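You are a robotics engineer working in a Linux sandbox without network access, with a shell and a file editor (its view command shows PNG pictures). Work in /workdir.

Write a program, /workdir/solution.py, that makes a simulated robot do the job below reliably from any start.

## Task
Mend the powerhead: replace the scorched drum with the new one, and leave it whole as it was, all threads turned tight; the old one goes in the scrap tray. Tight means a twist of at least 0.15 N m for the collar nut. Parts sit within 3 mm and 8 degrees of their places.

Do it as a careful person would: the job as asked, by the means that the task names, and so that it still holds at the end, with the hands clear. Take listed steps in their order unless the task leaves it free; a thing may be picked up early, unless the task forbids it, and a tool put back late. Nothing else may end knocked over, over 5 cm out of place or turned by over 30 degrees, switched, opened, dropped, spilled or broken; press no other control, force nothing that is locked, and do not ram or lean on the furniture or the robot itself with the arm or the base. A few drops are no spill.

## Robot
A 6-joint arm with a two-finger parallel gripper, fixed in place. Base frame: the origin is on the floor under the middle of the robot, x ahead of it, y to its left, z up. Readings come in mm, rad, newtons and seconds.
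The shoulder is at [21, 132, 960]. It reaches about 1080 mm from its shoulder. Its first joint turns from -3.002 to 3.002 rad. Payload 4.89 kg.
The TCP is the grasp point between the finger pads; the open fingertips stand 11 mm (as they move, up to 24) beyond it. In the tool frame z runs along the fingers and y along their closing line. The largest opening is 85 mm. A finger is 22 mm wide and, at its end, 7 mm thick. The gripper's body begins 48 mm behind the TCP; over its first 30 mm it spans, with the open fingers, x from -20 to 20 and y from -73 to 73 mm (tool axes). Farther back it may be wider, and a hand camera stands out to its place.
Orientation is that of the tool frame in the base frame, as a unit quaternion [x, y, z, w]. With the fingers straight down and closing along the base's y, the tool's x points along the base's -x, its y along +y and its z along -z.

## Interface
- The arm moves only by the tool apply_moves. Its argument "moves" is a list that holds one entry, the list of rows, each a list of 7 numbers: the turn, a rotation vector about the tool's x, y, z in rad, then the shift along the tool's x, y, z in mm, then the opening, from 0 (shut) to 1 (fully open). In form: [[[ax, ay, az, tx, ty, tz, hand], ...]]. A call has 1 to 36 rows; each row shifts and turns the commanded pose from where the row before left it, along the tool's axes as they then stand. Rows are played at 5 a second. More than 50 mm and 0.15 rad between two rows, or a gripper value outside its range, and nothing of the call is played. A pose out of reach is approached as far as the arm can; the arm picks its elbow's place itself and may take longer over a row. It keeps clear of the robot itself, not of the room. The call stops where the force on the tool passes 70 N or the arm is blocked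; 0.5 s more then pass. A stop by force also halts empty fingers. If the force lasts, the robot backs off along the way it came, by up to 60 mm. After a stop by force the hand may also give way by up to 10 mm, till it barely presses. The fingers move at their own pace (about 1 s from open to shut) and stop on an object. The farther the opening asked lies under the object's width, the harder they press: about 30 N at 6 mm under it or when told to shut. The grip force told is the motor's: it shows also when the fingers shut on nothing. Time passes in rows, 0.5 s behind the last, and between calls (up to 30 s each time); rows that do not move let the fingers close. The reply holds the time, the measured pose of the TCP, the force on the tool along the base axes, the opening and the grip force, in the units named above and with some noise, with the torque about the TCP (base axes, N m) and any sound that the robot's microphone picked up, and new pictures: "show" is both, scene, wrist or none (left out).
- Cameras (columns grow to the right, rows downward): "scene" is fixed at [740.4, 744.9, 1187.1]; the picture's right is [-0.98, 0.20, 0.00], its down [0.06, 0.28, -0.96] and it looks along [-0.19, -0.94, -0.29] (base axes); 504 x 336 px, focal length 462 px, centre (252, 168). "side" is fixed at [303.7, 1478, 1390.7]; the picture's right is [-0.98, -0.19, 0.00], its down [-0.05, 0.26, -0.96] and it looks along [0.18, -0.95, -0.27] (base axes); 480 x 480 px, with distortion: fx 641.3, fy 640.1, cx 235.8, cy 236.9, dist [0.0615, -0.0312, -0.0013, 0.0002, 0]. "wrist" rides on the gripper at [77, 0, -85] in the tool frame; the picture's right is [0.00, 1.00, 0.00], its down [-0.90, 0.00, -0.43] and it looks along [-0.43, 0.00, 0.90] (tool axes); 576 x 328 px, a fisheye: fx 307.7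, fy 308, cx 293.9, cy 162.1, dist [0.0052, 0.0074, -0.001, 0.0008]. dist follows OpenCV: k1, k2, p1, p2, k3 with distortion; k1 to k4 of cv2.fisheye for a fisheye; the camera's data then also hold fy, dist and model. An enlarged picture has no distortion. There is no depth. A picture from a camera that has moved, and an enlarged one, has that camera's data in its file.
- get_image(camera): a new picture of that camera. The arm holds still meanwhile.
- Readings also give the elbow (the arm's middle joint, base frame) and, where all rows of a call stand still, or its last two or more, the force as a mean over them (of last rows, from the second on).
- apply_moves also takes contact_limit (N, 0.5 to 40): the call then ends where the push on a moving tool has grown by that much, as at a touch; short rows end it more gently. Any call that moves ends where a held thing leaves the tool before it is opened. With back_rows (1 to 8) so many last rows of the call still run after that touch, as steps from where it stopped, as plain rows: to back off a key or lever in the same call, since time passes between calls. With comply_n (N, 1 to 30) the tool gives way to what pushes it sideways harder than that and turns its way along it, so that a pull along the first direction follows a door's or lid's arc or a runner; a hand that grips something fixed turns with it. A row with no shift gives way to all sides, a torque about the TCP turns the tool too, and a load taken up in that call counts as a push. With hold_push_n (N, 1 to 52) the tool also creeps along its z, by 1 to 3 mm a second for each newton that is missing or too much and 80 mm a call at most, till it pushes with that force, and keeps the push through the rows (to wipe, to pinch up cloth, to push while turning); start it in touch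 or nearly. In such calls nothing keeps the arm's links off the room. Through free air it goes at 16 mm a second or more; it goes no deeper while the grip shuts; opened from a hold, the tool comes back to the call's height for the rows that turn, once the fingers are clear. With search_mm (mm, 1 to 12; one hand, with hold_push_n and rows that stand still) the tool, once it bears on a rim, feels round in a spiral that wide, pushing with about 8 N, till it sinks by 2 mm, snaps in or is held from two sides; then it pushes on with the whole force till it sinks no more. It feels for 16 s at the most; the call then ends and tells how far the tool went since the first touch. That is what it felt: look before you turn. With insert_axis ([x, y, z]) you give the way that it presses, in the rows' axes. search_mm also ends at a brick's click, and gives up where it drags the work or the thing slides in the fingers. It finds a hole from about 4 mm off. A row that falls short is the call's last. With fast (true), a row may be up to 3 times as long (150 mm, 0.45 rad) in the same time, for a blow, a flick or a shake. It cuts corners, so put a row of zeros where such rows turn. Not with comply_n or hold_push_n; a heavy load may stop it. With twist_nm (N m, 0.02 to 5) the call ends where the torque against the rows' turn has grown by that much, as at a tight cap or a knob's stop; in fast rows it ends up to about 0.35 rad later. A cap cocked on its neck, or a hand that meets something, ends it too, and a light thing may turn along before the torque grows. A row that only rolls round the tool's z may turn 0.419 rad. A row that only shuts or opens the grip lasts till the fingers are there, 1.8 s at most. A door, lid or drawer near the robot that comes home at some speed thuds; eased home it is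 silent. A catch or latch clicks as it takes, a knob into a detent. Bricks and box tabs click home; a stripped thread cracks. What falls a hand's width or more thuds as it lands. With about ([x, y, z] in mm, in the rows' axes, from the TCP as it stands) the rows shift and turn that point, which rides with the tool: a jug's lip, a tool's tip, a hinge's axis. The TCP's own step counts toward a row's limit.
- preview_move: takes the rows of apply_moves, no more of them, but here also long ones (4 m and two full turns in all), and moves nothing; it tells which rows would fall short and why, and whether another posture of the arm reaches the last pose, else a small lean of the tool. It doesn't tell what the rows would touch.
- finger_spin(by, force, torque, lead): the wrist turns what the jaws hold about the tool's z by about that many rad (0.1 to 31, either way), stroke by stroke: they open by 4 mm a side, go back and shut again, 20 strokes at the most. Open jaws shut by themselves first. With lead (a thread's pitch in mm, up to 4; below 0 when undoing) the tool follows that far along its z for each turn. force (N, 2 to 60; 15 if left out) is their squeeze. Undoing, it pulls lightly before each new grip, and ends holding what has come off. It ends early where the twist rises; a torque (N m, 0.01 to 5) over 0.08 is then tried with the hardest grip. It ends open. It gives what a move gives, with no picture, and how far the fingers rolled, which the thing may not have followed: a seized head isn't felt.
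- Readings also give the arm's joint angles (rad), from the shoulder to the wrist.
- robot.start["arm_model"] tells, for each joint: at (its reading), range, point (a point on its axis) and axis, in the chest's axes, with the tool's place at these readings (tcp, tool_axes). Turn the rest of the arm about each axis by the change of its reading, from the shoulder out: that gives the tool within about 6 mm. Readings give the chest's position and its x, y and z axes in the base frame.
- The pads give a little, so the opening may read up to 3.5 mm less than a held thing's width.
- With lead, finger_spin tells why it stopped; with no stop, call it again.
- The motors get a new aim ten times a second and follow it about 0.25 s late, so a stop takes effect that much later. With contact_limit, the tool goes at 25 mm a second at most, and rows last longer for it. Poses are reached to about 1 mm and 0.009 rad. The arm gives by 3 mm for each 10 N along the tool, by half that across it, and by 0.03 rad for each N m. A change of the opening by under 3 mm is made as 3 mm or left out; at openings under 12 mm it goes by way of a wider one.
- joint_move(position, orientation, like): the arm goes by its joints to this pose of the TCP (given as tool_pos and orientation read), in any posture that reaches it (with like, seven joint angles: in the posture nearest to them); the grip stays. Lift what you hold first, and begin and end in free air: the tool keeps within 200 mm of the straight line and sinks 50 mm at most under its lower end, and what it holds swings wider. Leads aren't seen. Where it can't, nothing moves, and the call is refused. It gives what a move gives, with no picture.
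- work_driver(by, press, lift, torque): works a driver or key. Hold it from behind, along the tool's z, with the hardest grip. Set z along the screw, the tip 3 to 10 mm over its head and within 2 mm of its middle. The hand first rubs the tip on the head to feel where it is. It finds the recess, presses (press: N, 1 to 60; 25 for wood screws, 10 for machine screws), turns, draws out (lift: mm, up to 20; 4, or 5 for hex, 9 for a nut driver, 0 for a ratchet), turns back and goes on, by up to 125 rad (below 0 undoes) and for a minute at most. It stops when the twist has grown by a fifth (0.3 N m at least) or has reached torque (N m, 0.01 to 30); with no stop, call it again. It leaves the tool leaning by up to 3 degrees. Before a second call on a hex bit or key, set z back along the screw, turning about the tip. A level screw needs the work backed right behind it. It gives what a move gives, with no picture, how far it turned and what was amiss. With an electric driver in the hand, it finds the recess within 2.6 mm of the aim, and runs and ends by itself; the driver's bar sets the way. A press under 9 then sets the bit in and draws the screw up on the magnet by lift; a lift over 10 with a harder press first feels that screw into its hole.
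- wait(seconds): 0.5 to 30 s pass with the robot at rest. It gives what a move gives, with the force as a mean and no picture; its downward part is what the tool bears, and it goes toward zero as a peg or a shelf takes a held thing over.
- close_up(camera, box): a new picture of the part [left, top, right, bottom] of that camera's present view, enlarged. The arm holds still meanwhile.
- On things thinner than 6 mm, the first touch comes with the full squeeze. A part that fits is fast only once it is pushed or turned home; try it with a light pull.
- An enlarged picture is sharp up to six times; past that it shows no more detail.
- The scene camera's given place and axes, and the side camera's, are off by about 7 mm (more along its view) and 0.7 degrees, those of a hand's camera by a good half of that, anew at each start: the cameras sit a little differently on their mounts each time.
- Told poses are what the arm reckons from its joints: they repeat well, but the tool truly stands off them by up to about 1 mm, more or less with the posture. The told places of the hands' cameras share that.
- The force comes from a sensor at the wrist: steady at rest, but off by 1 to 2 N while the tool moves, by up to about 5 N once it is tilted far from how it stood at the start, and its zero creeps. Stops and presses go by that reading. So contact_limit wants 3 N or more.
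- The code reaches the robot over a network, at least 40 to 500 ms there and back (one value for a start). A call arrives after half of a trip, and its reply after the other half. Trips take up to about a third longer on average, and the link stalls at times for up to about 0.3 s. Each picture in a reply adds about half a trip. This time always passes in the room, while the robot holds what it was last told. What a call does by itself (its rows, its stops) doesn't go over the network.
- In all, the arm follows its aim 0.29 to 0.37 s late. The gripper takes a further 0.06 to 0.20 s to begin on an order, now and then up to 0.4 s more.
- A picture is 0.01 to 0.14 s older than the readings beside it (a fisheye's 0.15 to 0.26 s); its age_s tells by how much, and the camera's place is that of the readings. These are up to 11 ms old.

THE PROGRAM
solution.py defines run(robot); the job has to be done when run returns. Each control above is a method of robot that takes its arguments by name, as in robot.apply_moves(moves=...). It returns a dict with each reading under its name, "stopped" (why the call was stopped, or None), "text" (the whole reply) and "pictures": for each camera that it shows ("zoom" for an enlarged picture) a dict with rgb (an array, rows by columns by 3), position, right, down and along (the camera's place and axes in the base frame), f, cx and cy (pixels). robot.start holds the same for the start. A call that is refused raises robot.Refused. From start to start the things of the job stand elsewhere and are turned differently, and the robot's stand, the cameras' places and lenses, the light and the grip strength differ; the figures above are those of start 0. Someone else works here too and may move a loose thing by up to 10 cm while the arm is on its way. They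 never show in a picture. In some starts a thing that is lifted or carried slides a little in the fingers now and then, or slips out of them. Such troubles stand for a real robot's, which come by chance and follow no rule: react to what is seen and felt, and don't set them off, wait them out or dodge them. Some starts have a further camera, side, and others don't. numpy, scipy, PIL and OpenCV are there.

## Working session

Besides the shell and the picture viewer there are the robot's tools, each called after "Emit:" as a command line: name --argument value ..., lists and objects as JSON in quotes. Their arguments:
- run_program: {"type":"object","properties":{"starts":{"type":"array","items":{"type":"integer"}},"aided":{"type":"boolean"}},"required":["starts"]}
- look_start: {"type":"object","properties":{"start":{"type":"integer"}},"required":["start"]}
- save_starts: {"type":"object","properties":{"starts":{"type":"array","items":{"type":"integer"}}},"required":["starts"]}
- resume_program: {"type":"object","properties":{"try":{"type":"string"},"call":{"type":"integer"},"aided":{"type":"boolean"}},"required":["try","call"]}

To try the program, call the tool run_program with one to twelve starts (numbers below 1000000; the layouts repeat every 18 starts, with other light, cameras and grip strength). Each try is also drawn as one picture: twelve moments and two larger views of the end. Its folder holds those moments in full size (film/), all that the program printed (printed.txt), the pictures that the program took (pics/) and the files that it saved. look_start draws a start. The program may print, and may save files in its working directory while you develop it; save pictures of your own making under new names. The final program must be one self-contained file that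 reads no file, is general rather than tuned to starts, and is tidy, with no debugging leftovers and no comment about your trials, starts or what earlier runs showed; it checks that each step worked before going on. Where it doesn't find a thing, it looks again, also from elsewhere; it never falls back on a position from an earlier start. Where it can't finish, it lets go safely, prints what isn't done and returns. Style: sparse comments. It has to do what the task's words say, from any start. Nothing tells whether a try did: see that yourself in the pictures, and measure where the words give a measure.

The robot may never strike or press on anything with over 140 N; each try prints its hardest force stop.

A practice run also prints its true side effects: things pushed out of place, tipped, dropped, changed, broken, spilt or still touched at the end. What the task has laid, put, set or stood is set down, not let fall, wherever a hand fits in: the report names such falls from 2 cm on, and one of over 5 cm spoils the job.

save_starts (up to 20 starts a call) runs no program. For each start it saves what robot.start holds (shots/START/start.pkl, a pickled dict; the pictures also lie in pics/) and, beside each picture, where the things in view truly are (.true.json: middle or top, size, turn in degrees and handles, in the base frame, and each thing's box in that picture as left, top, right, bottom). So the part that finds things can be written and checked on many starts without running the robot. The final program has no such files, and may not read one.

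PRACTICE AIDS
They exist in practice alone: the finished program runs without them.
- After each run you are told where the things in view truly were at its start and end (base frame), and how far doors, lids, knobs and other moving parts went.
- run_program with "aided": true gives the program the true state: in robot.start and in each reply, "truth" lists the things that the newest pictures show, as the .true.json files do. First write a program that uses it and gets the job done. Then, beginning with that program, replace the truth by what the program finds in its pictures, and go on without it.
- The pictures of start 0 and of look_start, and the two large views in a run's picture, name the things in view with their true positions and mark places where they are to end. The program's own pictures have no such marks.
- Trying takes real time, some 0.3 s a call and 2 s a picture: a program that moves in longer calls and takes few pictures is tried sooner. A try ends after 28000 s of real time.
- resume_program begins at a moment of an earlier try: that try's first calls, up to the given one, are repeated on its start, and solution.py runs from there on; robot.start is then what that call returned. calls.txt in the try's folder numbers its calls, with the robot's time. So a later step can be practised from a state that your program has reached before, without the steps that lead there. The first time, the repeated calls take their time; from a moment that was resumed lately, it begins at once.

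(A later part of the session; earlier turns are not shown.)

```bash
cd /workdir && cat build.py && wc -l src/* && cat src/f_job.py
```

```text
"""build.py [final|dbg] [DROPS=n] [extra src files]"""
import sys,re
dbg=len(sys.argv)<2 or sys.argv[1]!='final'
extra=[a for a in sys.argv[2:] if '=' not in a]
parts=['a_vision.py']+(['dbg.py'] if dbg else [])+['b_arm.py','c_bench.py','d_find.py','e_handle.py','f_job.py']+extra
s=''.join(open('/workdir/src/'+p).read() for p in parts)
for a in sys.argv[2:]:
    if '=' in a: k,v=a.split('='); s=re.sub(rf'^{k} = .*$',f'{k} = {v}  #DBG',s,count=1,flags=re.M)
if not dbg: s=''.join(l for l in s.splitlines(True) if '#DBG' not in l)
open('/workdir/solution.py','w').write(s); compile(s,'s','exec'); print(len(s.splitlines()),'lines')
  354 src/a_vision.py
  194 src/b_arm.py
  196 src/c_bench.py
  333 src/d_find.py
   40 src/dbg.py
  345 src/e_handle.py
  300 src/f_job.py
   21 src/z_drag.txt
   36 src/z_drill.txt
 1819 total

# ---------------------------------------------------------------- the job

class Job(Handler):

    def get_ready(self):
        self.find_powerhead()
        self.feel_height()
        self.calibrate()
        self.survey(STATIONS)
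        self.find_board()
        self.find_leaflet()
        if not self.sight_tray(self.earlier[STATIONS[0]][0]):
            self.find_tray()
        self.find_new_drum()
        at = self.frame.at
        shelf = self.board or Frame(at(280, -15, -BOARD_TOP), self.frame.yaw)
        self.sprocket.home, self.collar.home, self.nuts[0].home = (
            shelf.at(u, v, BOARD_TOP) for u, v in ((-3, 23), (55, 27), (55, -25)))
        end = self.frame.local(shelf.origin)[0] + 80
        self.washer.home, self.nuts[1].home, self.cover.home = at(end + 45, 35), at(end + 45, -25), at(end + 195, 25)

    # ---- taking apart

    def regrip_rows(self, way):
        """Open, turn back for a stroke that way, and shut on the nut again, with the pull or push on it eased."""
        arm = self.arm
        arm.opening = self.held.width + 9
        back = np.trunc(arm.room(-way) / SIXTH) * SIXTH
        rows = arm.still() + arm.roll_rows(back, np.clip(0.2 * (arm.force[2] - 1), -0.8, 0.8)) + arm.still()
        arm.opening = 0.
        return rows + arm.still()

    def unscrew(self, nut):
        arm = self.arm
        left = (self.z(nut.seat + THREAD) - self.carried().pos[2]) / PITCH * 2 * np.pi
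        for _ in range(14):
            if left < 2 and not arm.shift(UP * 4, step=1, touch=5) and arm.force[2] > -4:
                return
            rows = self.regrip_rows(1) if arm.room(1) < 1 else []
            stroke = arm.room(1)
            arm.play(rows + arm.roll_rows(0.3, step=0.1) + arm.roll_rows(stroke - 0.3, stroke * PITCH / 2 / np.pi))
            self.check_grip()
            left -= stroke
        raise Trouble('a collar nut does not come off')

    def pick(self, part):
        self.take(part)
        threaded = part in self.nuts and any(np.linalg.norm(self.carried().pos - stud) < THREAD + 4 for stud in self.studs)
        if threaded:
            self.unscrew(part)
        self.lift_out()
        if threaded:
            self.arm.roll_to(self.front)

    def park(self, part):
        self.pick(part)
        self.set_down(part.home, self.usual_yaw(part))

    def take_off(self, part):
        self.again(part, lambda: self.park(part))
        if part is self.cover:
            self.survey(STATIONS[5:0:-1] + STATIONS[:5:-1])

    def in_tray(self, drum):
        view = self.look_from(STATIONS[0])
        if not self.sight_tray(view):
            self.find_tray()
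            view = self.arm.picture()
        fit = measure(view, drum.outline, self.tray.at(0, 0, TRAY_FLOOR + drum.height), 30, drum.yaw, SIXTH / 2, 3)
        show('in tray', fit, drum.name)  #DBG
        drum.lost = fit.score < 0.35
        if not drum.lost:
            drum.put(fit.pos, fit.yaw)
        return not drum.lost

    def over_tray(self, height):
        """The place in the tray for the held drum, and the lean with which the arm reaches that high over it."""
        arm = self.arm
        place = self.tray.at(0, 0, TRAY_FLOOR)
        outward = level(place - arm.shoulder, 0) / apart(place, arm.shoulder)
        for angle in np.arange(0, 0.7, 0.03):
            lean, spot = np.cross(outward, UP) * angle, place - outward * (8 if angle else 0)
            high = self.resting_tcp(spot + UP * height, tool_axes(self.front, lean))
            if arm.reaches(high, lean):
                return spot, lean, high
        raise Trouble('the scrap tray is out of reach')

    def scrap(self):
        drum = self.old_drum

        def step():
            self.pick(drum)
            for _ in range(4):
                _, lean, high = self.over_tray(65)
                self.travel(high, self.front, lean)
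                expected = self.tray.origin
                if not self.sight_tray(self.arm.picture()):
                    self.find_tray()
                if apart(expected, self.tray.origin) < 8:
                    break
            place, lean, _ = self.over_tray(65)
            self.set_down(place, self.front, lean)
            if not self.in_tray(drum):
                raise Retry('the scorched drum is not in the tray')

        self.again(drum, step)

    # ---- putting together

    def follow_slide(self):
        """See whether the held part has slid along the fingers, and allow for it."""
        arm, part = self.arm, self.carried()
        view = arm.close_up(part.pos, part.radius + 9)
        self.carried()
        fit = measure(view, part.outline, part.pos, 1.5, part.yaw)
        show(f'inhand {part.name} {apart(fit.pos, part.pos):.2f}', fit, part.name)  #DBG
        if fit.score > 0.4 and apart(fit.pos, part.pos) < 0.6:
            return
        slid = best(match(view, part.outline, part.pos - UP * d, 0.4, 5, (part.yaw,)) for d in np.arange(-1, part.depth, 0.4))
        show(f'SLID {part.name} {slid.pos[2] - part.pos[2]:.2f}', slid, part.name)  #DBG
        if slid.score > 0.4:
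            self.grasp = (slid.pos - arm.pos) @ arm.axes

    def lower_onto(self, axis, gates, seat):
        """Lower the held part along an axis, lined up anew above each gate, until its top is at seat."""
        arm, part = self.arm, self.held

        def at(top):
            return level(axis, self.z(top)) - tool_axes(arm.aim[3]) @ self.grasp

        def short():
            return self.carried().pos[2] - self.z(seat)

        self.follow_slide()
        for attempt in range(3):
            for gate in gates:
                above = at(gate + part.height + 2)
                if above[2] < arm.aim[2] + 4 and not arm.move(above, step=4, touch=6):
                    arm.settle(above)
            arm.move(at(seat - 3.8), step=2, touch=6)
            if 1 < short() < 4:
                arm.move(at(seat - 1.5), step=2, rest=2)
            note('lowered', part.name, 'short', round(short(), 1), 'xy', loc(part.pos) - loc(axis), arm.force)  #DBG
            if short() < 1.2:
                return
            if attempt == 1:
                arm.play(arm.still(2), hold_push_n=9., search_mm=2.5)
                arm.aim = arm.pose.copy()
            else:
                arm.shift(UP * 2)
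        self.park(part)
        raise Retry(f'the {part.name} does not go home')

    def bring_over(self, axis, top, yaw):
        self.travel(level(axis, self.z(top + self.held.height + 14)) - tool_axes(yaw) @ self.grasp, yaw)

    def check_seated(self, part, axis, seat):
        part.put(level(axis, self.z(seat)), self.carried().yaw)
        self.withdraw(part.width)
        fit = self.see(part, 4, 0.15)
        show(f'fitted {part.name} {apart(fit.pos, axis):.2f}', fit, part.name)  #DBG
        if fit.score < 0.35 or apart(fit.pos, axis) > 1.8:
            part.lost = True
            raise Retry(f'the {part.name} does not sit right')
        part.put(part.pos, fit.yaw)

    def fit(self, part, axis, gates, yaw=0., proud=0.):
        def step():
            self.pick(part)
            hand = self.usual_yaw(part)
            if part.period:
                hand = nearest(yaw + self.arm.yaw - self.carried().yaw, hand, part.period)
            self.bring_over(axis, gates[0], hand)
            self.lower_onto(axis, gates, part.seat + proud)
            self.check_seated(part, axis, part.seat + proud)

        self.again(part, step)

    def fit_new_drum(self):
        self.measure_shaft()
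        self.fit(self.new_drum, self.shaft, [SHAFT_TOP - 8], self.frame.yaw)

    def holds_fast(self, part):
        """Try the part with a light pull; if it comes along, it stays in the fingers."""
        arm = self.arm
        self.take(part)
        start, idle = arm.aim[:3].copy(), min(arm.force[2], 0)
        for _ in range(5):
            arm.shift(UP, rest=2)
            if arm.force[2] < idle - 2.5:
                arm.move(start)
                self.withdraw(part.width)
                return True
        return False

    def fit_collar(self):
        arm, collar = self.arm, self.collar
        for push in (30, 38, 38):
            self.fit(collar, self.shaft, [SHAFT_TOP], proud=COLLAR_SNAP)
            collar.put(level(self.shaft, self.z(collar.seat)), collar.yaw)
            arm.opening = 8.
            tips_on_top = collar.pos + UP * tip_length(arm.opening)
            arm.move(tips_on_top + UP * 6, rest=3)
            arm.move(tips_on_top - UP * 0.5 * push, step=1, touch=push)
            arm.move(tips_on_top + UP * 14)
            if self.again(collar, lambda: self.holds_fast(collar)):
                return
        raise Trouble('the retaining collar does not snap home')

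    def tighten(self):
        """Turn on in small steps until the twist is there, or the jaws begin to ride over the nut's corners."""
        arm = self.arm
        *opened, shut = self.regrip_rows(-1)
        arm.play(opened)
        idle, twist = arm.torque[2], 0.
        arm.play([shut])
        width = arm.width
        for _ in range(24):
            arm.play(arm.roll_rows(-0.05))
            twist = max(twist, arm.torque[2] - idle)
            if twist > TWIST_AIMED or arm.width > width + 1:
                break
        note('twist', round(twist, 2), 'idle', idle, width, arm.width, arm.reply['grip_force'])  #DBG
        return twist > TWIST_NEEDED

    def screw_on(self, nut, stud):
        arm = self.arm

        def step():
            self.pick(nut)
            self.bring_over(stud, STUD_TOP, self.front)
            arm.roll_to(arm.yaw_limits(arm.pos)[1])
            self.lower_onto(stud, [STUD_TOP], nut.seat + THREAD + 0.6)
            arm.shift(-UP * 0.8)
            for count in range(12):
                rows = self.regrip_rows(-1) if count else []
                stroke = arm.room(-1)
                arm.play(rows + arm.roll_rows(stroke, stroke * PITCH / 2 / np.pi, 0.41 if count < 6 else 0.1), twist_nm=0.12)
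                self.check_grip()
                if arm.stopped and self.tighten():
                    self.check_seated(nut, stud, nut.seat)
                    arm.roll_to(self.front)
                    return
            raise Retry('a collar nut does not get tight')

        self.again(nut, step)

    def finish(self):
        if not self.in_tray(self.old_drum):
            self.scrap()

    def steps(self):
        return [
            ('find the powerhead, the tray and the new drum', self.get_ready),
            ('undo the outer collar nut', lambda: self.take_off(self.nuts[1])),
            ('undo the inner collar nut', lambda: self.take_off(self.nuts[0])),
            ('take off the cover', lambda: self.take_off(self.cover)),
            ('take off the retaining collar', lambda: self.take_off(self.collar)),
            ('take off the cup washer', lambda: self.take_off(self.washer)),
            ('take off the rim sprocket', lambda: self.take_off(self.sprocket)),
            ('put the scorched drum in the tray', self.scrap),
            ('fit the new drum', self.fit_new_drum),
            ('fit the rim sprocket', lambda: self.fit(self.sprocket, self.shaft, [SHAFT_TOP, HUB_TOP], self.new_drum.yaw)),
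            ('fit the cup washer', lambda: self.fit(self.washer, self.shaft, [SHAFT_TOP])),
            ('push on the retaining collar', self.fit_collar),
            ('fit the cover', lambda: self.fit(self.cover, self.frame.at(*BLOCK), [STUD_TOP], self.frame.yaw)),
            ('tighten the inner collar nut', lambda: self.screw_on(self.nuts[0], self.studs[0])),
            ('tighten the outer collar nut', lambda: self.screw_on(self.nuts[1], self.studs[1])),
            ('check the scrap tray', self.finish)]

    def stand_clear(self):
        """Lower whatever is held until it touches, let go, and raise the hand."""
        arm = self.arm
        if self.held:
            try:
                arm.shift(-UP * 250, step=4, touch=4)
            except Slipped:
                pass
            self.withdraw(arm.width)
        arm.move(arm.within_reach(level(arm.aim, max(arm.aim[2], BENCH_GUESS + 240))))


def run(robot):
    job = Job(robot)
    DBG['job'] = job; plan_drops(robot)  #DBG
    todo = job.steps()
    try:
        while todo:
            note('=====', todo[0][0])  #DBG
            todo[0][1]()
            todo.pop(0)
        print('Done: the new drum is fitted, both nuts are tight, and the scorched drum is in the tray.')
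    except (Trouble, robot.Refused) as trouble:
        print(f'Stopped: {trouble}. Not done:', '; '.join(name for name, _ in todo))
        note('STOP', trouble); robot.get_image(camera='scene')  #DBG
    try:
        job.stand_clear()
    except (Trouble, robot.Refused) as trouble:
        print('The hand could not be drawn clear:', trouble)
```

```bash
cd /workdir && cat src/e_handle.py
```

```text
# ---------------------------------------------------------------- handling parts

MOST_LEAN = np.radians(61)
SET_LEAN = np.radians(45)


@dataclass
class Grip:
    cost: float
    tcp: np.ndarray
    axes: np.ndarray
    width: float
    slant: float = 0.  # of the fingers to the part's axis, about their closing line


def jaws_for(width):
    """The least opening with which to come down round that width."""
    return min(1.1 * width + 5, FULL_OPEN) if width else 0.


def slanted(axes, angle):
    return axes @ Rot.from_rotvec([0, angle, 0]).as_matrix()


def righting(part, slant):
    """The tilt with which a part can be set down from a grip at that slant, and the hand's lean then."""
    topples = np.arctan2(part.girth, part.height) - 0.012 * part.height
    most = MOST_LEAN if SET_LEAN + topples < slant < MOST_LEAN + topples else SET_LEAN
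    tilt = 0. if abs(slant) < most + topples else np.pi / 2 if abs(slant) < most + 1.6 else np.pi
    return tilt, np.clip(slant - np.copysign(tilt, slant), -most, most)


def square_grips(part):
    for spin, (up, slant) in product(part.grip_turns(), ((0, 0), (0.4, 0), (0.4, 0.25), (0.4, -0.25))):
        axes = slanted(part.axes @ tool_axes(spin), slant)
        tips = part.pos + part.axes @ [part.ahead, 0, (up - 1) * part.depth]
        yield Grip(up + 2 * abs(slant) - 9, tips - tip_length(part.width) * axes[:, 2], axes, part.width, slant)


def round_grips(part):
    """Grips across the widest step of a round part, or on its wall, at any slant."""
    tip, band = tip_length(part.girth), part.pos + part.band[:, None] * part.axes[:, 2]
    uphill = np.arctan2(part.axes[2, 1], part.axes[2, 0])
    for spin, slant in product(fan(uphill, np.pi, SIXTH / 4)[1:], fan(0, np.pi, np.pi / 12)[1:]):
        axes = slanted(part.axes @ tool_axes(spin), slant)
        if -axes[2, 2] < np.cos(MOST_LEAN):
            continue
        tilt, later = righting(part, slant)
        cost = 6 * tilt + np.arccos(min(-axes[2, 2], 1)) + 2 * abs(slant - later) * (tilt == 0) + abs(later) + 3 * abs(axes[2, 1])
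        for past, aside in product((10, 7, 4, 2, 1, 0, -2), (0, -3, 3, -6, 6, -8, 8, -10, 10)):
            tcp = band.mean(0) + axes @ [aside, 0, past - tip]
            x, _, z = ((band - tcp) @ axes).T
            covered = ((abs(x) < 10) & (z < tip - 1)).mean() * np.ptp(part.band)
            if covered >= min(2.5, np.ptp(part.band)):
                yield Grip(cost - 0.3 * min(covered, 9) + 0.05 * abs(aside), tcp, axes, part.girth, slant)
        if part.wall and abs(slant) > 2.8:
            for side in (-1, 1):
                yield Grip(cost - 4, band.mean(0) + axes @ [0, side * part.wall, 1 - tip_length(5)], axes, 5., slant)


def face_grips(part):
    """Grips across the two faces of a part that stands on its edge."""
    tip = tip_length(part.height)
    for side, roll in product((1, -1), fan(0, np.pi, np.pi / 12)[1:]):
        axes = slanted(part.axes @ Rot.from_rotvec([side * np.pi / 2, 0, 0]).as_matrix(), roll)
        for past in (0.25, 0, -0.15):
            tcp = part.middle() + axes[:, 2] * (past * part.girth - tip)
            yield Grip(22 - 4 * past + np.arccos(min(-axes[2, 2], 1)), tcp, axes, part.height)


class Handler(Workplace):
    """Picks parts up, however they lie, and sets them down."""

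    def usual_yaw(self, part):
        return self.frame.yaw if part is self.cover else self.front

    def pose_for(self, tcp, axes):
        yaw, lean = yaw_and_lean(axes)
        return np.array([*tcp, nearest(yaw, np.mean(self.arm.yaw_limits(tcp))), *lean])

    def has_room(self, things, tcp, axes, width, gap=0.6):
        """Whether the hand can come down on tcp along its fingers and shut there on that width."""
        pose = self.pose_for(tcp, axes)
        low, high = self.arm.yaw_limits(tcp)
        ways = [-back * axes[:, 2] + up * UP for back, up in ((0, 0), (12, 0), (26, 0), (45, 0), (45, 30), (45, 60))]
        cloud = tcp + hand_cloud(width, jaws_for(width)) @ axes.T
        spare = np.linalg.norm(pose[4:])
        return (low + spare < pose[3] < high - spare
                and all(things.gaps(cloud[::thin] + way).min() > gap for thin in (13, 1) for way in ways)
                and all(self.arm.reaches(tcp + way, pose[4:]) for way in ways[::3])
                and things.gaps(self.arm.wrist(tcp, pose[4:])).min() > 55)

    def plain_yaw(self, part):
        """The yaw at which the part can be gripped from straight above, if any."""
        if part.upright:
            things, usual = self.obstacles(part), self.usual_yaw(part)
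            for yaw in sorted(nearest(part.yaw + part.grip_turns(), usual), key=lambda yaw: abs(yaw - usual)):
                if self.has_room(things, part.grip_point() + UP, tool_axes(yaw), part.width):
                    return self.pose_for(part.pos, tool_axes(yaw))[3]
        return None

    def spot(self, part):
        """Hover over the part and measure where it lies; gives the yaw to grip it with, or None."""
        for _ in range(3):
            yaw = self.plain_yaw(part)
            if yaw is None:
                break
            self.arm.opening = part.width + 20
            self.travel(level(part.grip_point(), part.pos[2] + 50), yaw)
            fit = self.see(part, 10)
            show('spot ' + part.name, fit, part.name)  #DBG
            if fit.score < 0.45:
                break
            moved = apart(fit.pos, part.pos)
            part.put(fit.pos, fit.yaw)
            if moved < 4:
                return self.plain_yaw(part)
        return None

    def shut_on(self, part, width, under=3.5):
        arm = self.arm
        arm.fingers(0)
        if -under < arm.width - width < 1.5:
            self.hold(part)
        return self.held is part

    def hold(self, part):
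        self.held, self.grasp_width = part, self.arm.width
        self.grasp = (part.pos - self.arm.pos) @ self.arm.axes
        self.grasp_axes = self.arm.axes.T @ part.axes
        note('hold', self.grasp, self.arm.width)  #DBG

    def carried(self):
        """The held part, with its pose brought up to date."""
        part = self.held
        part.pos, part.axes = self.arm.pos + self.arm.axes @ self.grasp, self.arm.axes @ self.grasp_axes
        return part

    def withdraw(self, width):
        arm = self.arm
        self.held = None
        arm.fingers(width + 12)
        arm.shift(-28 * arm.axes[:, 2], rest=2)

    def grip(self, part, yaw):
        arm, target = self.arm, part.grip_point()
        arm.opening = part.width + 12
        arm.move(level(target, part.pos[2] + 29), yaw)
        if not arm.move(target + UP * 0.8, step=4, touch=5):
            arm.settle(target, 0.45)
            if self.shut_on(part, part.width):
                fit = self.see(part, 3, 0.1)
                show('gripped ' + part.name, fit, part.name)  #DBG
                if fit.score > 0.4:
                    part.put(fit.pos, fit.yaw)
                    self.hold(part)
                return True
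        self.withdraw(part.width)
        return False

    def take(self, part):
        """End with the part upright in the fingers."""
        failed = []
        for _ in range(12):
            if self.held is part:
                return
            sought = part.lost
            if sought:
                self.search(part, trust_last=not failed)
            yaw = self.spot(part)
            if yaw is not None:
                part.lost = not self.grip(part, yaw)
            elif sought:
                self.rescue(part, failed)
            else:
                part.lost = True
        raise Trouble(f'the {part.name} could not be picked up')

    def lift_out(self):
        """Draw the held part off its shaft or stud, or from under the handle."""
        arm, part, things = self.arm, self.carried(), self.obstacles()
        cloud = part.cloud()
        body = join(cloud, arm.pos + hand_cloud(arm.width) @ arm.axes.T) + 5 * UP
        shifts = [far * way for far in range(0, 130, 6) for way in heading(fan(0, 2.6, np.pi / 6))]
        shifts = [shift for shift in shifts if not things.overhang(cloud + shift)]
        aside = next((s for s in shifts if all(things.gaps(body + k * s).all() for k in (0.25, 0.5, 0.75, 1)) or not s.any()), shifts[0])
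        rise = max(things.floors(cloud + aside, part.radius).max() + 5 - cloud[:, 2].min(), 5)
        for way in ([4 * UP, aside] if aside.any() else []) + [rise * UP]:
            if arm.shift(way, step=5, touch=32 if part is self.collar else 12):
                raise Retry(f'the {part.name} is caught on something')

    def resting_tcp(self, place, axes):
        """Where the TCP is when the held part rests with its middle over place."""
        load = self.load() @ axes.T
        middle = axes @ (self.grasp + self.grasp_axes @ self.held.shape.middle)
        lowest = min(load[:, 2].min(), (hand_cloud(self.arm.width) @ axes.T)[:, 2].min())
        return place - level(middle, lowest)

    def touch_down(self, place, yaw, lean=NO_LEAN):
        arm, part = self.arm, self.held
        goal = self.resting_tcp(place, tool_axes(yaw, lean))
        self.travel(goal + UP * (20 if part is self.cover else 12), yaw, lean)
        if not any(arm.move(goal - UP * depth, step=2.5, touch=4) for depth in (5, 16)):
            raise Retry(f'there is nothing under the {part.name}')
        note('set down', part.name, 'off by', round(arm.pos[2] - goal[2], 1))  #DBG
        self.carried()

    def let_go(self, place):
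        part = self.held
        if part.axes[2, 2] > 0.9:
            part.put(level(part.pos, place[2] + part.height), part.yaw)
        else:
            part.lost = True
        self.withdraw(self.arm.width)

    def set_down(self, place, yaw, lean=NO_LEAN):
        self.touch_down(place, yaw, lean)
        self.let_go(place)

    def clear_place(self, part, tilt, lean):
        """A bare spot, and a pose for the hand in which it can set the part down there, with room to take it again."""
        arm, things, size = self.arm, self.obstacles(), part.shape.size
        places = [self.frame.at(u, v) for u in range(-360, 680, 20) for v in range(-60, 241, 20) if v - size > FRONT_EDGE + 30]
        side = np.sign(self.frame.local(arm.pos)[0] + 30)
        for place in sorted(places, key=lambda p: apart(p, arm.pos) + 500 * (side * self.frame.local(p)[0] < 0)):
            place[2] = things.support(place, size)
            if place[2] > self.z(BOARD_TOP + 1) or not things.flat(place, size + 12):
                continue
            for yaw in self.usual_yaw(part) + np.array([0, 2, -2, 1, -1, 3, -3]) * np.pi / 4:
                axes = slanted(tool_axes(yaw), lean)
                later = [slanted(tool_axes(yaw), angle) for angle in ((SET_LEAN, -SET_LEAN) if tilt else (0,))]
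                width = part.girth if tilt else part.width
                if (self.has_room(things, self.resting_tcp(place + 5 * UP, axes), axes, arm.width, 3)
                        and all(self.has_room(things, place + 13 * UP - tip_length(width) * a[:, 2], a, width, 3) for a in later)):
                    return place, self.pose_for(place, axes)
        raise Trouble(f'there is no room to turn the {part.name} over')

    def turn_up(self, slant):
        """Set the held part down as near upright as the grip allows. Grip a drum on its edge from the other side and go on."""
        arm, part = self.arm, self.held
        tilt, lean = righting(part, slant)
        place, pose = self.clear_place(part, tilt, lean)
        note('turn up', round(np.degrees(tilt)), round(np.degrees(lean)), loc(place), np.degrees(pose[3:]))  #DBG
        self.touch_down(place, pose[3], pose[4:])
        if tilt == np.pi / 2 and part.wall:
            axis = part.axes[:, 2]
            mirrored = arm.pos - 2 * axis * (axis @ (arm.pos - part.pos) - part.band.mean())
            self.held = None
            arm.fingers(part.girth + 6)
            arm.follow([np.array([*mirrored, pose[3], *-pose[4:]])], rest=2)
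            if not self.shut_on(part, part.girth, 6.5):
                raise Retry(f'the {part.name} has toppled')
            self.lift_out()
            self.touch_down(place, pose[3], pose[4:])
        self.let_go(place)

    def best_grip(self, part, failed):
        things = self.obstacles(part)
        outward = tool_axes(self.usual_yaw(part))[:, 0]
        grips = [grip for grip in (*square_grips(part), *(() if part is self.cover else (*round_grips(part), *face_grips(part))))
                 if -grip.axes[2, 2] > np.cos(MOST_LEAN)
                 and not any(np.linalg.norm(grip.tcp - g.tcp) < 12 and np.abs(grip.axes - g.axes).max() < 0.3 for g in failed)]
        grips.sort(key=lambda grip: grip.cost - 0.2 * grip.axes[:, 0] @ outward)
        grips = list(islice((grip for grip in grips if self.has_room(things, grip.tcp, grip.axes, grip.width)), 40))
        return min(grips, key=lambda grip: grip.cost - self.has_room(things, grip.tcp, grip.axes, grip.width, 2.2), default=None)

    def best_drag(self, part):
        """TCP, axes and shift with which the shut fingertips can drag the part to where there is more room."""
        things, cloud, middle = self.obstacles(part), part.cloud(), part.middle()
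        top, core = level(middle, cloud[:, 2].max()), 0.8 * cloud + 0.2 * middle + UP

        def room(shift):
            return things.gaps(top + shift + np.outer([12, 40, 90], UP)).sum()

        shifts = []
        for way in heading(fan(0, 3, np.pi / 18)):
            for shift in np.outer(range(8, 50, 8), way):
                if (not things.gaps(core + shift).all() or things.support(top + shift, part.radius) < cloud[:, 2].min() - 14
                        or self.frame.local(top + shift)[1] < FRONT_EDGE + 35):
                    break
                shifts.append(shift)
        shifts = sorted((shift for shift in shifts if np.linalg.norm(shift) > 10), key=room, reverse=True)
        touches = [(0, 0), (0, 3), (0, -3), *((side * lean, side * 11) for lean in (0.2, 0.35, 0.5) for side in (1, -1))]
        for (slant, aside), shift, yaw in product(touches, shifts[:24:2], fan(self.front, 2.9, np.pi / 12)):
            axes = slanted(tool_axes(yaw), slant)
            tcp = top + axes @ [aside, 0, -tip_length(0)]
            if all(self.has_room(things, tcp + k * shift, axes, 0.) for k in (0, 1, 0.5)):
                return tcp, axes, shift
        raise Trouble(f'the {part.name} lies where the fingers cannot get at it')

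    def drag(self, part):
        arm = self.arm
        tcp, axes, shift = self.best_drag(part)
        pose = self.pose_for(tcp, axes)
        arm.opening = 0.
        self.travel(tcp - 26 * axes[:, 2], pose[3], pose[4:])
        arm.move(tcp - 3 * axes[:, 2], step=4, touch=4)
        arm.move(tcp - 8 * UP, step=1, touch=3)
        arm.shift(-1.5 * UP)
        note('nudge', loc(tcp), loc(tcp + shift), np.degrees(pose[3:]), arm.force)  #DBG
        arm.shift(shift, step=3, touch=15)
        arm.shift(-26 * axes[:, 2])
        part.pos, part.lost = part.pos + shift / 2, True

    def rescue(self, part, failed):
        """Bring a part that lies askew or out of the way to a bare spot."""
        arm, grip = self.arm, self.best_grip(part, failed)
        if grip is None:
            note('no grip', part.name)  #DBG
            return self.drag(part)
        pose, fingers = self.pose_for(grip.tcp, grip.axes), grip.axes[:, 2]
        note('rescue', part.name, 'slant', round(np.degrees(grip.slant)), 'w', round(grip.width), 'cost', round(grip.cost, 1), loc(grip.tcp), np.degrees(pose[3:]))  #DBG
        arm.opening = jaws_for(grip.width)
        self.travel(grip.tcp - 45 * fingers, pose[3], pose[4:])
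        if not arm.move(grip.tcp - 3 * fingers, step=4, touch=5):
            arm.settle(within=0.5)
            if not arm.move(grip.tcp, step=1, touch=4):
                arm.shift(-1.5 * UP, step=0.5, touch=3)
        try:
            if np.linalg.norm(arm.pos - grip.tcp) > 4 or not self.shut_on(part, grip.width, min(6.5, 0.6 * grip.width)):
                raise Retry(f'the {part.name} was missed')
            self.lift_out()
            self.turn_up(grip.slant)
        except Retry as trouble:
            note('RESCUE FAILED', trouble, arm.width)  #DBG
            failed.append(grip)
            if self.held:
                self.carried()
            part.lost = True
            self.withdraw(grip.width)

    def again(self, part, step):
        """Do a step with the part, and begin it anew from where the part then is if it goes wrong."""
        for attempt in range(8):
            try:
                return step()
            except Retry as trouble:
                note('RETRY', part.name, trouble, loc(self.arm.pos))  #DBG
                if attempt == 7:
                    raise
                if self.held and isinstance(trouble, Slipped):
                    self.carried().lost = True
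                    self.held = None
```

```bash
cd /workdir && cat src/a_vision.py src/dbg.py
```

```text
"""Replace the scorched clutch drum of the powerhead. Lengths are in mm, angles in rad."""
from dataclasses import dataclass
from functools import lru_cache
from itertools import islice, product

import cv2
import numpy as np
from scipy.ndimage import maximum_filter, maximum_filter1d, minimum_filter
from scipy.optimize import least_squares, minimize
from scipy.spatial.transform import Rotation as Rot

UP = np.array([0., 0., 1.])
SIXTH = np.pi / 3
CHANCE = 0.2  # how well an edge matches clutter


class Trouble(Exception):
    """A step did not work."""


class Retry(Trouble):
    """A step did not work, but can be begun again."""


class Slipped(Retry):
    """The held part left the fingers."""


def turn(angle):
    c, s = np.cos(angle), np.sin(angle)
    return np.array([[c, -s, 0], [s, c, 0], [0, 0, 1.]])


def nearest(angle, to, period=2 * np.pi):
    return to + (angle - to + period / 2) % period - period / 2


def apart(a, b):
    return float(np.hypot(a[0] - b[0], a[1] - b[1]))


def level(point, z):
    return np.array([point[0], point[1], z], float)


def fan(middle, half, step):
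    n = int(np.ceil(half / step))
    return middle + np.arange(-n, n + 1) * step


def circle(diameter, sides=24, at=(0, 0)):
    a = (np.arange(sides) + 0.5) * 2 * np.pi / sides
    return diameter / 2 * np.column_stack([np.cos(a), np.sin(a)]) + at


def hexagon(flats):
    return circle(flats * 2 / np.sqrt(3), 6)


def oblong(length, width, at=(0, 0)):
    return np.array([[1, 1], [-1, 1], [-1, -1], [1, -1]]) * [length / 2, width / 2] + at


# ---------------------------------------------------------------- seeing

class View:
    """A picture with its camera, corrected by the measured error of the mount."""

    def __init__(self, pic, mount=np.zeros(6)):
        self.pic = pic
        axes = np.array([pic['right'], pic['down'], pic['along']], float)
        self.pos = np.asarray(pic['position'], float) + mount[:3] @ axes
        self.axes = Rot.from_rotvec(mount[3:]).as_matrix() @ axes

    def pixel(self, points):
        pic = self.pic
        x, y, z = np.moveaxis((points - self.pos) @ self.axes.T, -1, 0)
        if pic.get('model') == 'fisheye':
            r = np.hypot(x, y) + 1e-9
            t = np.arctan2(r, z)
            k = t * np.polyval([*pic['dist'][::-1], 1], t * t) / r
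        else:
            k = 1 / np.maximum(z, 1e-3)
        return np.stack([pic['cx'] + pic['f'] * k * x, pic['cy'] + pic.get('fy', pic['f']) * k * y], -1)

    def shows(self, points):
        q = self.pixel(points)
        return bool((q > 4).all() and (q < np.array(self.pic['rgb'].shape[1::-1]) - 4).all())

    def colours(self, points):
        rgb = self.pic['rgb']
        x, y = np.moveaxis(np.clip(self.pixel(points), 0, np.array(rgb.shape[1::-1]) - 1).astype(int), -1, 0)
        return rgb[y, x].astype(float)

    def plan(self, centre, half, res):
        """The level plane round centre as seen from straight above, at res pixels a mm."""
        n = int(round(half * res))
        steps = np.arange(-n, n + 1) / res
        grid = np.stack([*np.meshgrid(steps, steps), np.zeros((2 * n + 1,) * 2)], -1)
        q = (self.pixel(grid + centre) - 0.5).astype(np.float32)
        rgb = self.pic['rgb'].astype(np.float32)
        density = min(np.linalg.norm(q[n, n + 1] - q[n, n]), 12)
        if density > 1.3:
            rgb = cv2.GaussianBlur(rgb, (0, 0), 0.45 * density)
        image = cv2.remap(rgb, q[..., 0], q[..., 1], cv2.INTER_LINEAR, borderMode=cv2.BORDER_REPLICATE)
        return image, ((q > 0) & (q < np.array(rgb.shape[1::-1]) - 1)).all(-1)


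def rim(corners, z=0., facing=False, spacing=0.2):
    """An outline: edge points as x, y, z, outward heading, and whether they show only on the camera's side."""
    sides = []
    for p, q in zip(corners, np.roll(corners, -1, 0)):
        n = max(round(np.linalg.norm(q - p) / spacing), 1)
        rest = np.tile([z, np.arctan2(p[0] - q[0], q[1] - p[1]), facing], (n, 1))
        sides.append(np.column_stack([p + (q - p) * (np.arange(n)[:, None] + 0.5) / n, rest]))
    return np.vstack(sides)


def ring(diameter, z=0., facing=False):
    return rim(circle(diameter, int(diameter * 16)), z, facing)


def join(*outlines):
    return np.vstack(outlines)


def heading(angles):
    return np.column_stack([np.cos(angles), np.sin(angles), np.zeros(len(angles))])


def edge_field(image, seen):
    """Edge directions as doubled-angle vectors, about 1 long on every clear edge."""
    soft = cv2.GaussianBlur(np.sqrt(image + 8), (0, 0), 1.2)
    gx, gy = cv2.Sobel(soft, -1, 1, 0) / 8, cv2.Sobel(soft, -1, 0, 1) / 8
    xx, yy, xy = (gx * gx).sum(-1), (gy * gy).sum(-1), (gx * gy).sum(-1)
    size = np.sqrt(xx + yy) + 1e-6
    weight = seen / (size * np.hypot(cv2.dilate(size, np.ones((7, 7), np.uint8)), 0.06))
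    return np.dstack([(xx - yy) * weight, 2 * xy * weight]).astype(np.float32)


def sketch(points, tangents, eye):
    """Where edge points fall on the level plane through the origin, their doubled-angle normals, and their length."""
    a, b = (p[:, :2] - (eye - p)[:, :2] * (p[:, 2] / (eye - p)[:, 2])[:, None] for p in (points, points + 0.1 * tangents))
    run = (b - a) @ [1, 1j] + 1e-9
    normals = -run * run / abs(run) / abs(run).sum()
    return a, np.column_stack([normals.real, normals.imag]), 10 * abs(run).sum()


def stencil(outline, yaw, eye):
    points, outward = outline[:, :3] @ turn(yaw).T, heading(outline[:, 3] + yaw)
    sight = eye - points
    keep = (outline[:, 4] == 0) | ((sight * outward).sum(1) > 0.2 * np.hypot(sight[:, 0], sight[:, 1]))
    return sketch(points[keep], np.cross(UP, outward[keep]), eye)[:2]


def kernel(xy, vectors, n):
    out = np.zeros((2 * n + 1, 2 * n + 1, 2), np.float32)
    cell, frac = np.divmod(xy + n, 1)
    cell = cell.astype(int)
    for dx, dy in ((0, 0), (0, 1), (1, 0), (1, 1)):
        share = np.abs((1 - dx - frac[:, 0]) * (1 - dy - frac[:, 1]))
        np.add.at(out, (cell[:, 1] + dy, cell[:, 0] + dx), vectors * share[:, None])
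    return out


def vertex(a, b, c):
    return float(np.clip(0.5 * (a - c) / min(a - 2 * b + c, -1e-9), -1, 1))


@dataclass
class Fit:
    pos: np.ndarray
    yaw: float
    score: float


def best(fits):
    return max(fits, key=lambda fit: fit.score)


def match(view, outline, centre, span, res, yaws=(0.,)):
    """Where, within span of centre and at its height, the outline lies best on the picture's edges."""
    stencils = [stencil(outline, yaw, view.pos - centre) for yaw in yaws]
    n, m = int(max(np.abs(xy).max() for xy, _ in stencils) * res) + 2, int(span * res) + 1
    field = edge_field(*view.plan(centre, (n + m) / res, res))
    maps = np.array([cv2.matchTemplate(field, kernel(xy * res, normals, n), cv2.TM_CCORR) for xy, normals in stencils])
    inner = maps[:, 1:-1, 1:-1]
    k, j, i = np.add(np.unravel_index(inner.argmax(), inner.shape), (0, 1, 1))
    shift = np.array([i - m + vertex(*maps[k, j, i - 1:i + 2]), j - m + vertex(*maps[k, j - 1:j + 2, i]), 0])
    yaw = yaws[k]
    if 0 < k < len(yaws) - 1:
        yaw += vertex(*maps[k - 1:k + 2, j - 1:j + 2, i - 1:i + 2].max((1, 2))) * (yaws[1] - yaws[0])
    return Fit(centre + shift / res, float(yaw), float(maps[k, j, i]))


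def measure(view, outline, centre, span, yaw=0., slack=0., res=6.):
    """A coarse match, then a fine one; the yaw is sought within slack."""
    size = np.abs(outline[:, :2]).max()
    step = min(0.1, 3 / res / size * 2)
    fit = match(view, outline, centre, span, res / 3, fan(yaw, slack, step))
    return match(view, outline, fit.pos, 5 / res, res, fan(fit.yaw, step if slack else 0, step / 4))


def along_sight(view, points, z):
    away = points - view.pos
    return view.pos + away * (z - view.pos[2]) / away[..., 2:]


def biggest_patch(view, tone, centre, half, res):
    """Middle and area of the largest patch of a colour on the level plane round centre."""
    image, seen = view.plan(centre, half, res)
    mask = cv2.morphologyEx((tone(*np.moveaxis(image, -1, 0)) & seen).astype(np.uint8), cv2.MORPH_OPEN, np.ones((3, 3)))
    count, _, stats, middles = cv2.connectedComponentsWithStats(mask)
    if count == 1:
        return centre, 0.
    k = 1 + stats[1:, cv2.CC_STAT_AREA].argmax()
    return centre + np.append((middles[k] - len(mask) // 2) / res, 0), stats[k, cv2.CC_STAT_AREA] / res ** 2


def red(r, g, b):
    return (r > 1.9 * g + 10) & (r > 1.7 * b + 10)


def green(r, g, b):
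    return (g > 1.08 * r + 2) & (g > b + 2)


def tinted(rgb, tint):
    """Which colours have about that tint: the logarithms of red and of blue over green."""
    logs = np.log(rgb + 10)
    return np.linalg.norm(logs[..., ::2] - logs[..., 1:2] - tint, axis=-1) < 0.2 + 0.1 * np.hypot(*tint)


def changes(earlier, view, centre, radius, tint, res=0.8):
    """Spots of about that radius and tint that no earlier view from the same place shows, the plainest first."""
    def soft(image):
        return cv2.GaussianBlur(np.sqrt(image + 8), (0, 0), 1.2)

    image, seen = view.plan(centre, 230, res)
    new, near, mask = soft(image), np.ones((3, 3)), seen & tinted(image, tint)
    for old in (soft(other.plan(centre, 230, res)[0]) for other in earlier):
        old *= np.median(new[seen] / old[seen], axis=0)
        mask &= np.maximum(new - cv2.dilate(old, near), cv2.erode(old, near) - new).max(-1) > 0.7
    share = cv2.GaussianBlur(mask.astype(np.float32), (0, 0), 0.6 * radius * res)
    rows, columns = np.nonzero((share > 0.1) & (share == maximum_filter(share, int(3 * radius * res))))
    DBG['shares'] = np.sort(share[rows, columns])[::-1]  #DBG
    return [centre + (np.array([columns[k], rows[k], len(mask) // 2]) - len(mask) // 2) / res
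            for k in np.argsort(-share[rows, columns])]


class Shape:
    """Upright prisms (corners, top, bottom): the solid ones less the hollow ones."""

    def __init__(self, solid, hollow):
        self.solid, self.hollow = solid, hollow
        self.cloud = join(*(rim(corners, z, spacing=16) for corners, *ends in solid for z in ends))[:, :3]
        self.middle = (self.cloud.min(0) + self.cloud.max(0)) / 2
        self.size = np.linalg.norm(self.cloud - self.middle, axis=1).max()
        self.faces = [[(rim(c, spacing=1e9), top, bottom) for c, top, bottom in prisms] for prisms in (solid, hollow)]
        grid = np.array(list(product(*np.linspace(self.cloud.min(0), self.cloud.max(0), 16)[1:-1].T)))
        self.inside = grid[self.holds(grid, 0.5)] - self.middle
        spacing, edges = self.size / 16, []
        for corners, top, bottom in solid + hollow:
            for z in sorted({z for _, *ends in solid + hollow for z in ends if bottom <= z <= top}):
                loop = rim(corners, z, spacing=spacing)
                out = heading(loop[:, 3])
                real = sum(self.holds(loop[:, :3] + a * out + b * UP) for a in (-0.1, 0.1) for b in (-0.1, 0.1)) % 2 == 1
                step = np.linalg.norm(corners - np.roll(corners, 1, 0), axis=1).sum() / len(loop)
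                edges.append(np.hstack([loop[:, :3], step * np.cross(UP, out), 0 * out, 0 * out])[real])
            outs = heading(rim(corners, spacing=1e9)[:, 3])
            for corner, a, b in zip(corners, outs, np.roll(outs, 1, 0)):
                line = np.array([level(corner, z) for z in np.arange(bottom + spacing / 2, top, spacing)]).reshape(-1, 3)
                line = line[self.holds(line - 0.1 * (a + b)) != self.holds(line + 0.1 * (a + b))]
                smooth = a @ b > 0.9
                edges.append(np.hstack([line, np.tile([*(spacing * UP), *(a * smooth), *(b * smooth)], (len(line), 1))]))
        self.edges = np.vstack(edges)

    def turned(self, axes):
        return (self.cloud - self.middle) @ axes.T

    def holds(self, points, margin=0.):
        def within(prisms, margin):
            inside = np.zeros(points.shape[:-1], bool)
            for sides, top, bottom in prisms:
                out = heading(sides[:, 3])
                between = (points[..., 2] < top - margin) & (points[..., 2] > bottom + margin)
                inside[between] |= (points[between] @ out.T < (sides[:, :3] * out).sum(1) - margin).all(-1)
            return inside

        return within(self.faces[0], margin) & ~within(self.faces[1], -margin)

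    def showing(self, axes, eye):
        """Points and tangents of the edges seen from eye, about the middle of the turned shape."""
        eye = eye @ axes + self.middle
        points, tangents, a, b = np.split(self.edges, 4, axis=1)
        sight = eye - points
        sight /= np.linalg.norm(sight, axis=1)[:, None]
        keep = (a * sight).sum(1) * (b * sight).sum(1) <= 0
        rays = points[keep] + np.geomspace(0.03, 1.8, 14)[:, None, None] * self.size * sight[keep]
        keep[keep] = ~self.holds(rays, 0.05).any(0)
        return (points[keep] - self.middle) @ axes.T, tangents[keep] @ axes.T


def locate(views, shape, centre, span, attitudes, things):
    """Score, middle and axes of the shape, however it lies among the things, from several views."""
    res = 14 / shape.size
    n, m = 30, int(1.7 * span * res)
    fields = {k: [edge_field(*view.plan(centre, (n + m) / res, k * res)) for view in views] for k in (1, 2, 4)}
    eyes = [view.pos - centre for view in views]
    across = fan(0, span, 1 / res)
    grid = np.stack(np.meshgrid(across, across, fan(0, 0.7 * span, 1.5 / res)), -1)
    ground = things.floors(centre + grid[:, :, 0].reshape(-1, 3)).reshape(grid.shape[:2]) - centre[2]
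    over_lowest, over_highest = (grid[..., 2] - spread(ground, 29)[..., None] for spread in (minimum_filter, maximum_filter))
    cells = [np.clip(np.rint((along_sight(view, centre + grid, centre[2]) - centre)[..., :2] * res) + m, 0, 2 * m).astype(int)
             @ [1, 2 * m + 1] for view in views]

    def guess(axes):
        drop, total = -shape.turned(axes)[:, 2].min(), 0
        rests = (over_lowest > drop - 3 / res) & (over_highest < drop + 1.5 / res)
        if not rests.any():
            return -np.inf, np.zeros(3), axes
        for eye, field, cell in zip(eyes, fields[1], cells):
            xy, normals, length = sketch(*shape.showing(axes, eye), eye)
            total += (cv2.matchTemplate(field, kernel(xy * res, normals, n), cv2.TM_CCORR).ravel()[cell[rests]] - CHANCE) * length
        return total.max(), grid[rests][total.argmax()], axes

    def polish(offset, axes, k):
        edges = [shape.showing(axes, eye - offset) for eye in eyes]

        def cost(x):
            twist, total = Rot.from_rotvec(x[3:] / shape.size).as_matrix().T, 0
            for (points, tangents), eye, field in zip(edges, eyes, fields[k]):
                xy, normals, length = sketch(points @ twist + offset + x[:3], tangents @ twist, eye)
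                cell = (xy * k * res + len(field) // 2).astype(np.float32)
                total -= ((cv2.remap(field, cell[None], None, cv2.INTER_LINEAR)[0] * normals).sum() - CHANCE) * length
            return total / len(views) / (2 * np.pi * shape.size)

        simplex = np.vstack([np.zeros(6), np.eye(6)]) * 2 / (k * res)
        found = minimize(cost, simplex[0], method='Nelder-Mead', options=dict(initial_simplex=simplex, xatol=0.05, fatol=1e-3))
        offset, axes = offset + found.x[:3], Rot.from_rotvec(found.x[3:] / shape.size).as_matrix() @ axes
        cloud = centre + offset + shape.turned(axes)
        return -found.fun - 2 * things.sunk(cloud, 0.22 * shape.size), offset, axes

    def pick(guesses, count):
        ranked = sorted(guesses, key=lambda guess: -guess[0])
        kinds = {np.digitize(g[2][2, 2], (-0.98, -0.5, 0.5, 0.98)): g for g in ranked[::-1]}
        return ranked[:count] + [g for g in kinds.values() if g[0] < ranked[count - 1][0]]

    guesses = list(map(guess, attitudes))
    for count, k in ((16, 1), (8, 2), (3, 4), (1, 4)):
        guesses = [polish(offset, axes, k) for _, offset, axes in pick(guesses, count)]
    DBG['alts'] = [(round(g[0], 2), round(np.degrees(np.arccos(g[2][2, 2])))) for g in guesses]  #DBG
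    score, offset, axes = pick(guesses, 1)[0]
    return score, centre + offset, axes

import pickle, sys, json  #DBG
DROPS = 0  #DBG
ONLY = ''  #DBG
DRILL = 0  #DBG
DBG = dict(frame=None, n=0, shots=0, truth=None, fire=False, left=0)  #DBG
np.set_printoptions(suppress=True, precision=2, linewidth=200)  #DBG
def note(*a):  #DBG
    with open('log.txt', 'a') as f: print(*a, file=f)  #DBG
def loc(p):  #DBG
    F = DBG['frame']  #DBG
    return np.round(p[:3] if F is None else F.local(np.array(p[:3])), 1)  #DBG
def trace(arm, n, options, last):  #DBG
    r = arm.reply  #DBG
    if DBG['fire'] and last:  #DBG
        DBG['fire'] = False; arm.stopped = 'FORCED: left the tool'; arm.opening = 0.  #DBG
    extra = {k: v for k, v in r.items() if k not in ('time_s','tool_pos','orientation','ft_force','torque','gripper_width','grip_force','joint angles','elbow','chest position','chest axes','text','pictures','truth','stopped','arm_model','mean force') and not k.startswith(('joints allow','stopped in'))}  #DBG
    fr = sys._getframe(2); names = []  #DBG
    while fr and len(names) < 2:  #DBG
        if fr.f_code.co_name not in ('follow', 'move', 'shift', '<genexpr>'): names.append(fr.f_code.co_name)  #DBG
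        fr = fr.f_back  #DBG
    note(f"  [{r['time_s']:.0f}] {'<'.join(names)} n={n} {list(options.values()) or ''} p={loc(arm.pos)} d={np.round(loc(arm.aim) - loc(arm.pos), 1)} yaw={np.degrees(arm.yaw):.0f} f={arm.force} tz={arm.torque[2]} w={arm.width} {arm.stopped[:48]} {extra or ''}")  #DBG
def note_truth(reply, arm):  #DBG
    DBG['shots'] += 1  #DBG
    DBG['truth'] = reply.get('truth')  #DBG
    with open('cams.txt', 'a') as f: print(json.dumps([DBG['shots'], list(reply['pictures']), list(arm.pos + arm.axes @ arm.lens_pos), DBG['truth'], list(arm.pos), arm.axes.tolist(), [list(map(float, p[k])) for p in reply['pictures'].values() for k in ('position', 'right', 'down', 'along')], 'wrist' in reply['pictures']]), file=f)  #DBG
def true(name):  #DBG
    return ' '.join(f"T{loc(np.array(t['centre']))} y{t['yaw']:.0f} t{t['tilt']} z{t['foot_top_z']}" for t in DBG['truth'] or [] if t['name'] == name and 'centre' in t)  #DBG
def show(tag, fit, name=''):  #DBG
    note(f"{tag} #{DBG['shots']}: {loc(fit.pos)} yaw={np.degrees(fit.yaw):.1f} s={fit.score:.2f} {true(name)}")  #DBG
def plan_drops(robot):  #DBG
    DBG['rng'] = np.random.default_rng(int(abs(robot.start['pictures']['wrist']['rgb'].astype(int).sum())))  #DBG
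    DBG['left'] = DROPS  #DBG
def sabotage(arm, rows):  #DBG
    job = DBG.get('job')  #DBG
    if DBG['left'] and job.held and len(rows) > 7 and ONLY in job.held.name and not any(sys._getframe(k).f_code.co_name in ('rescue', 'turn_up') for k in (2, 3, 4, 5)) and DBG['rng'].random() < (1 if DRILL else 0.75 if ONLY else 0.45):  #DBG
        k = int(DBG['rng'].integers(int(len(rows) * (0.25 if DRILL else 0.1)), int(len(rows) * (0.7 if DRILL else 0.9))))  #DBG
        DBG['left'] -= 1; DBG['fire'] = True  #DBG
        return rows[:k] + [row[:6] + [min(job.held.width + 25, 85)] for row in rows[k:k + 4]]  #DBG
    return rows  #DBG
```

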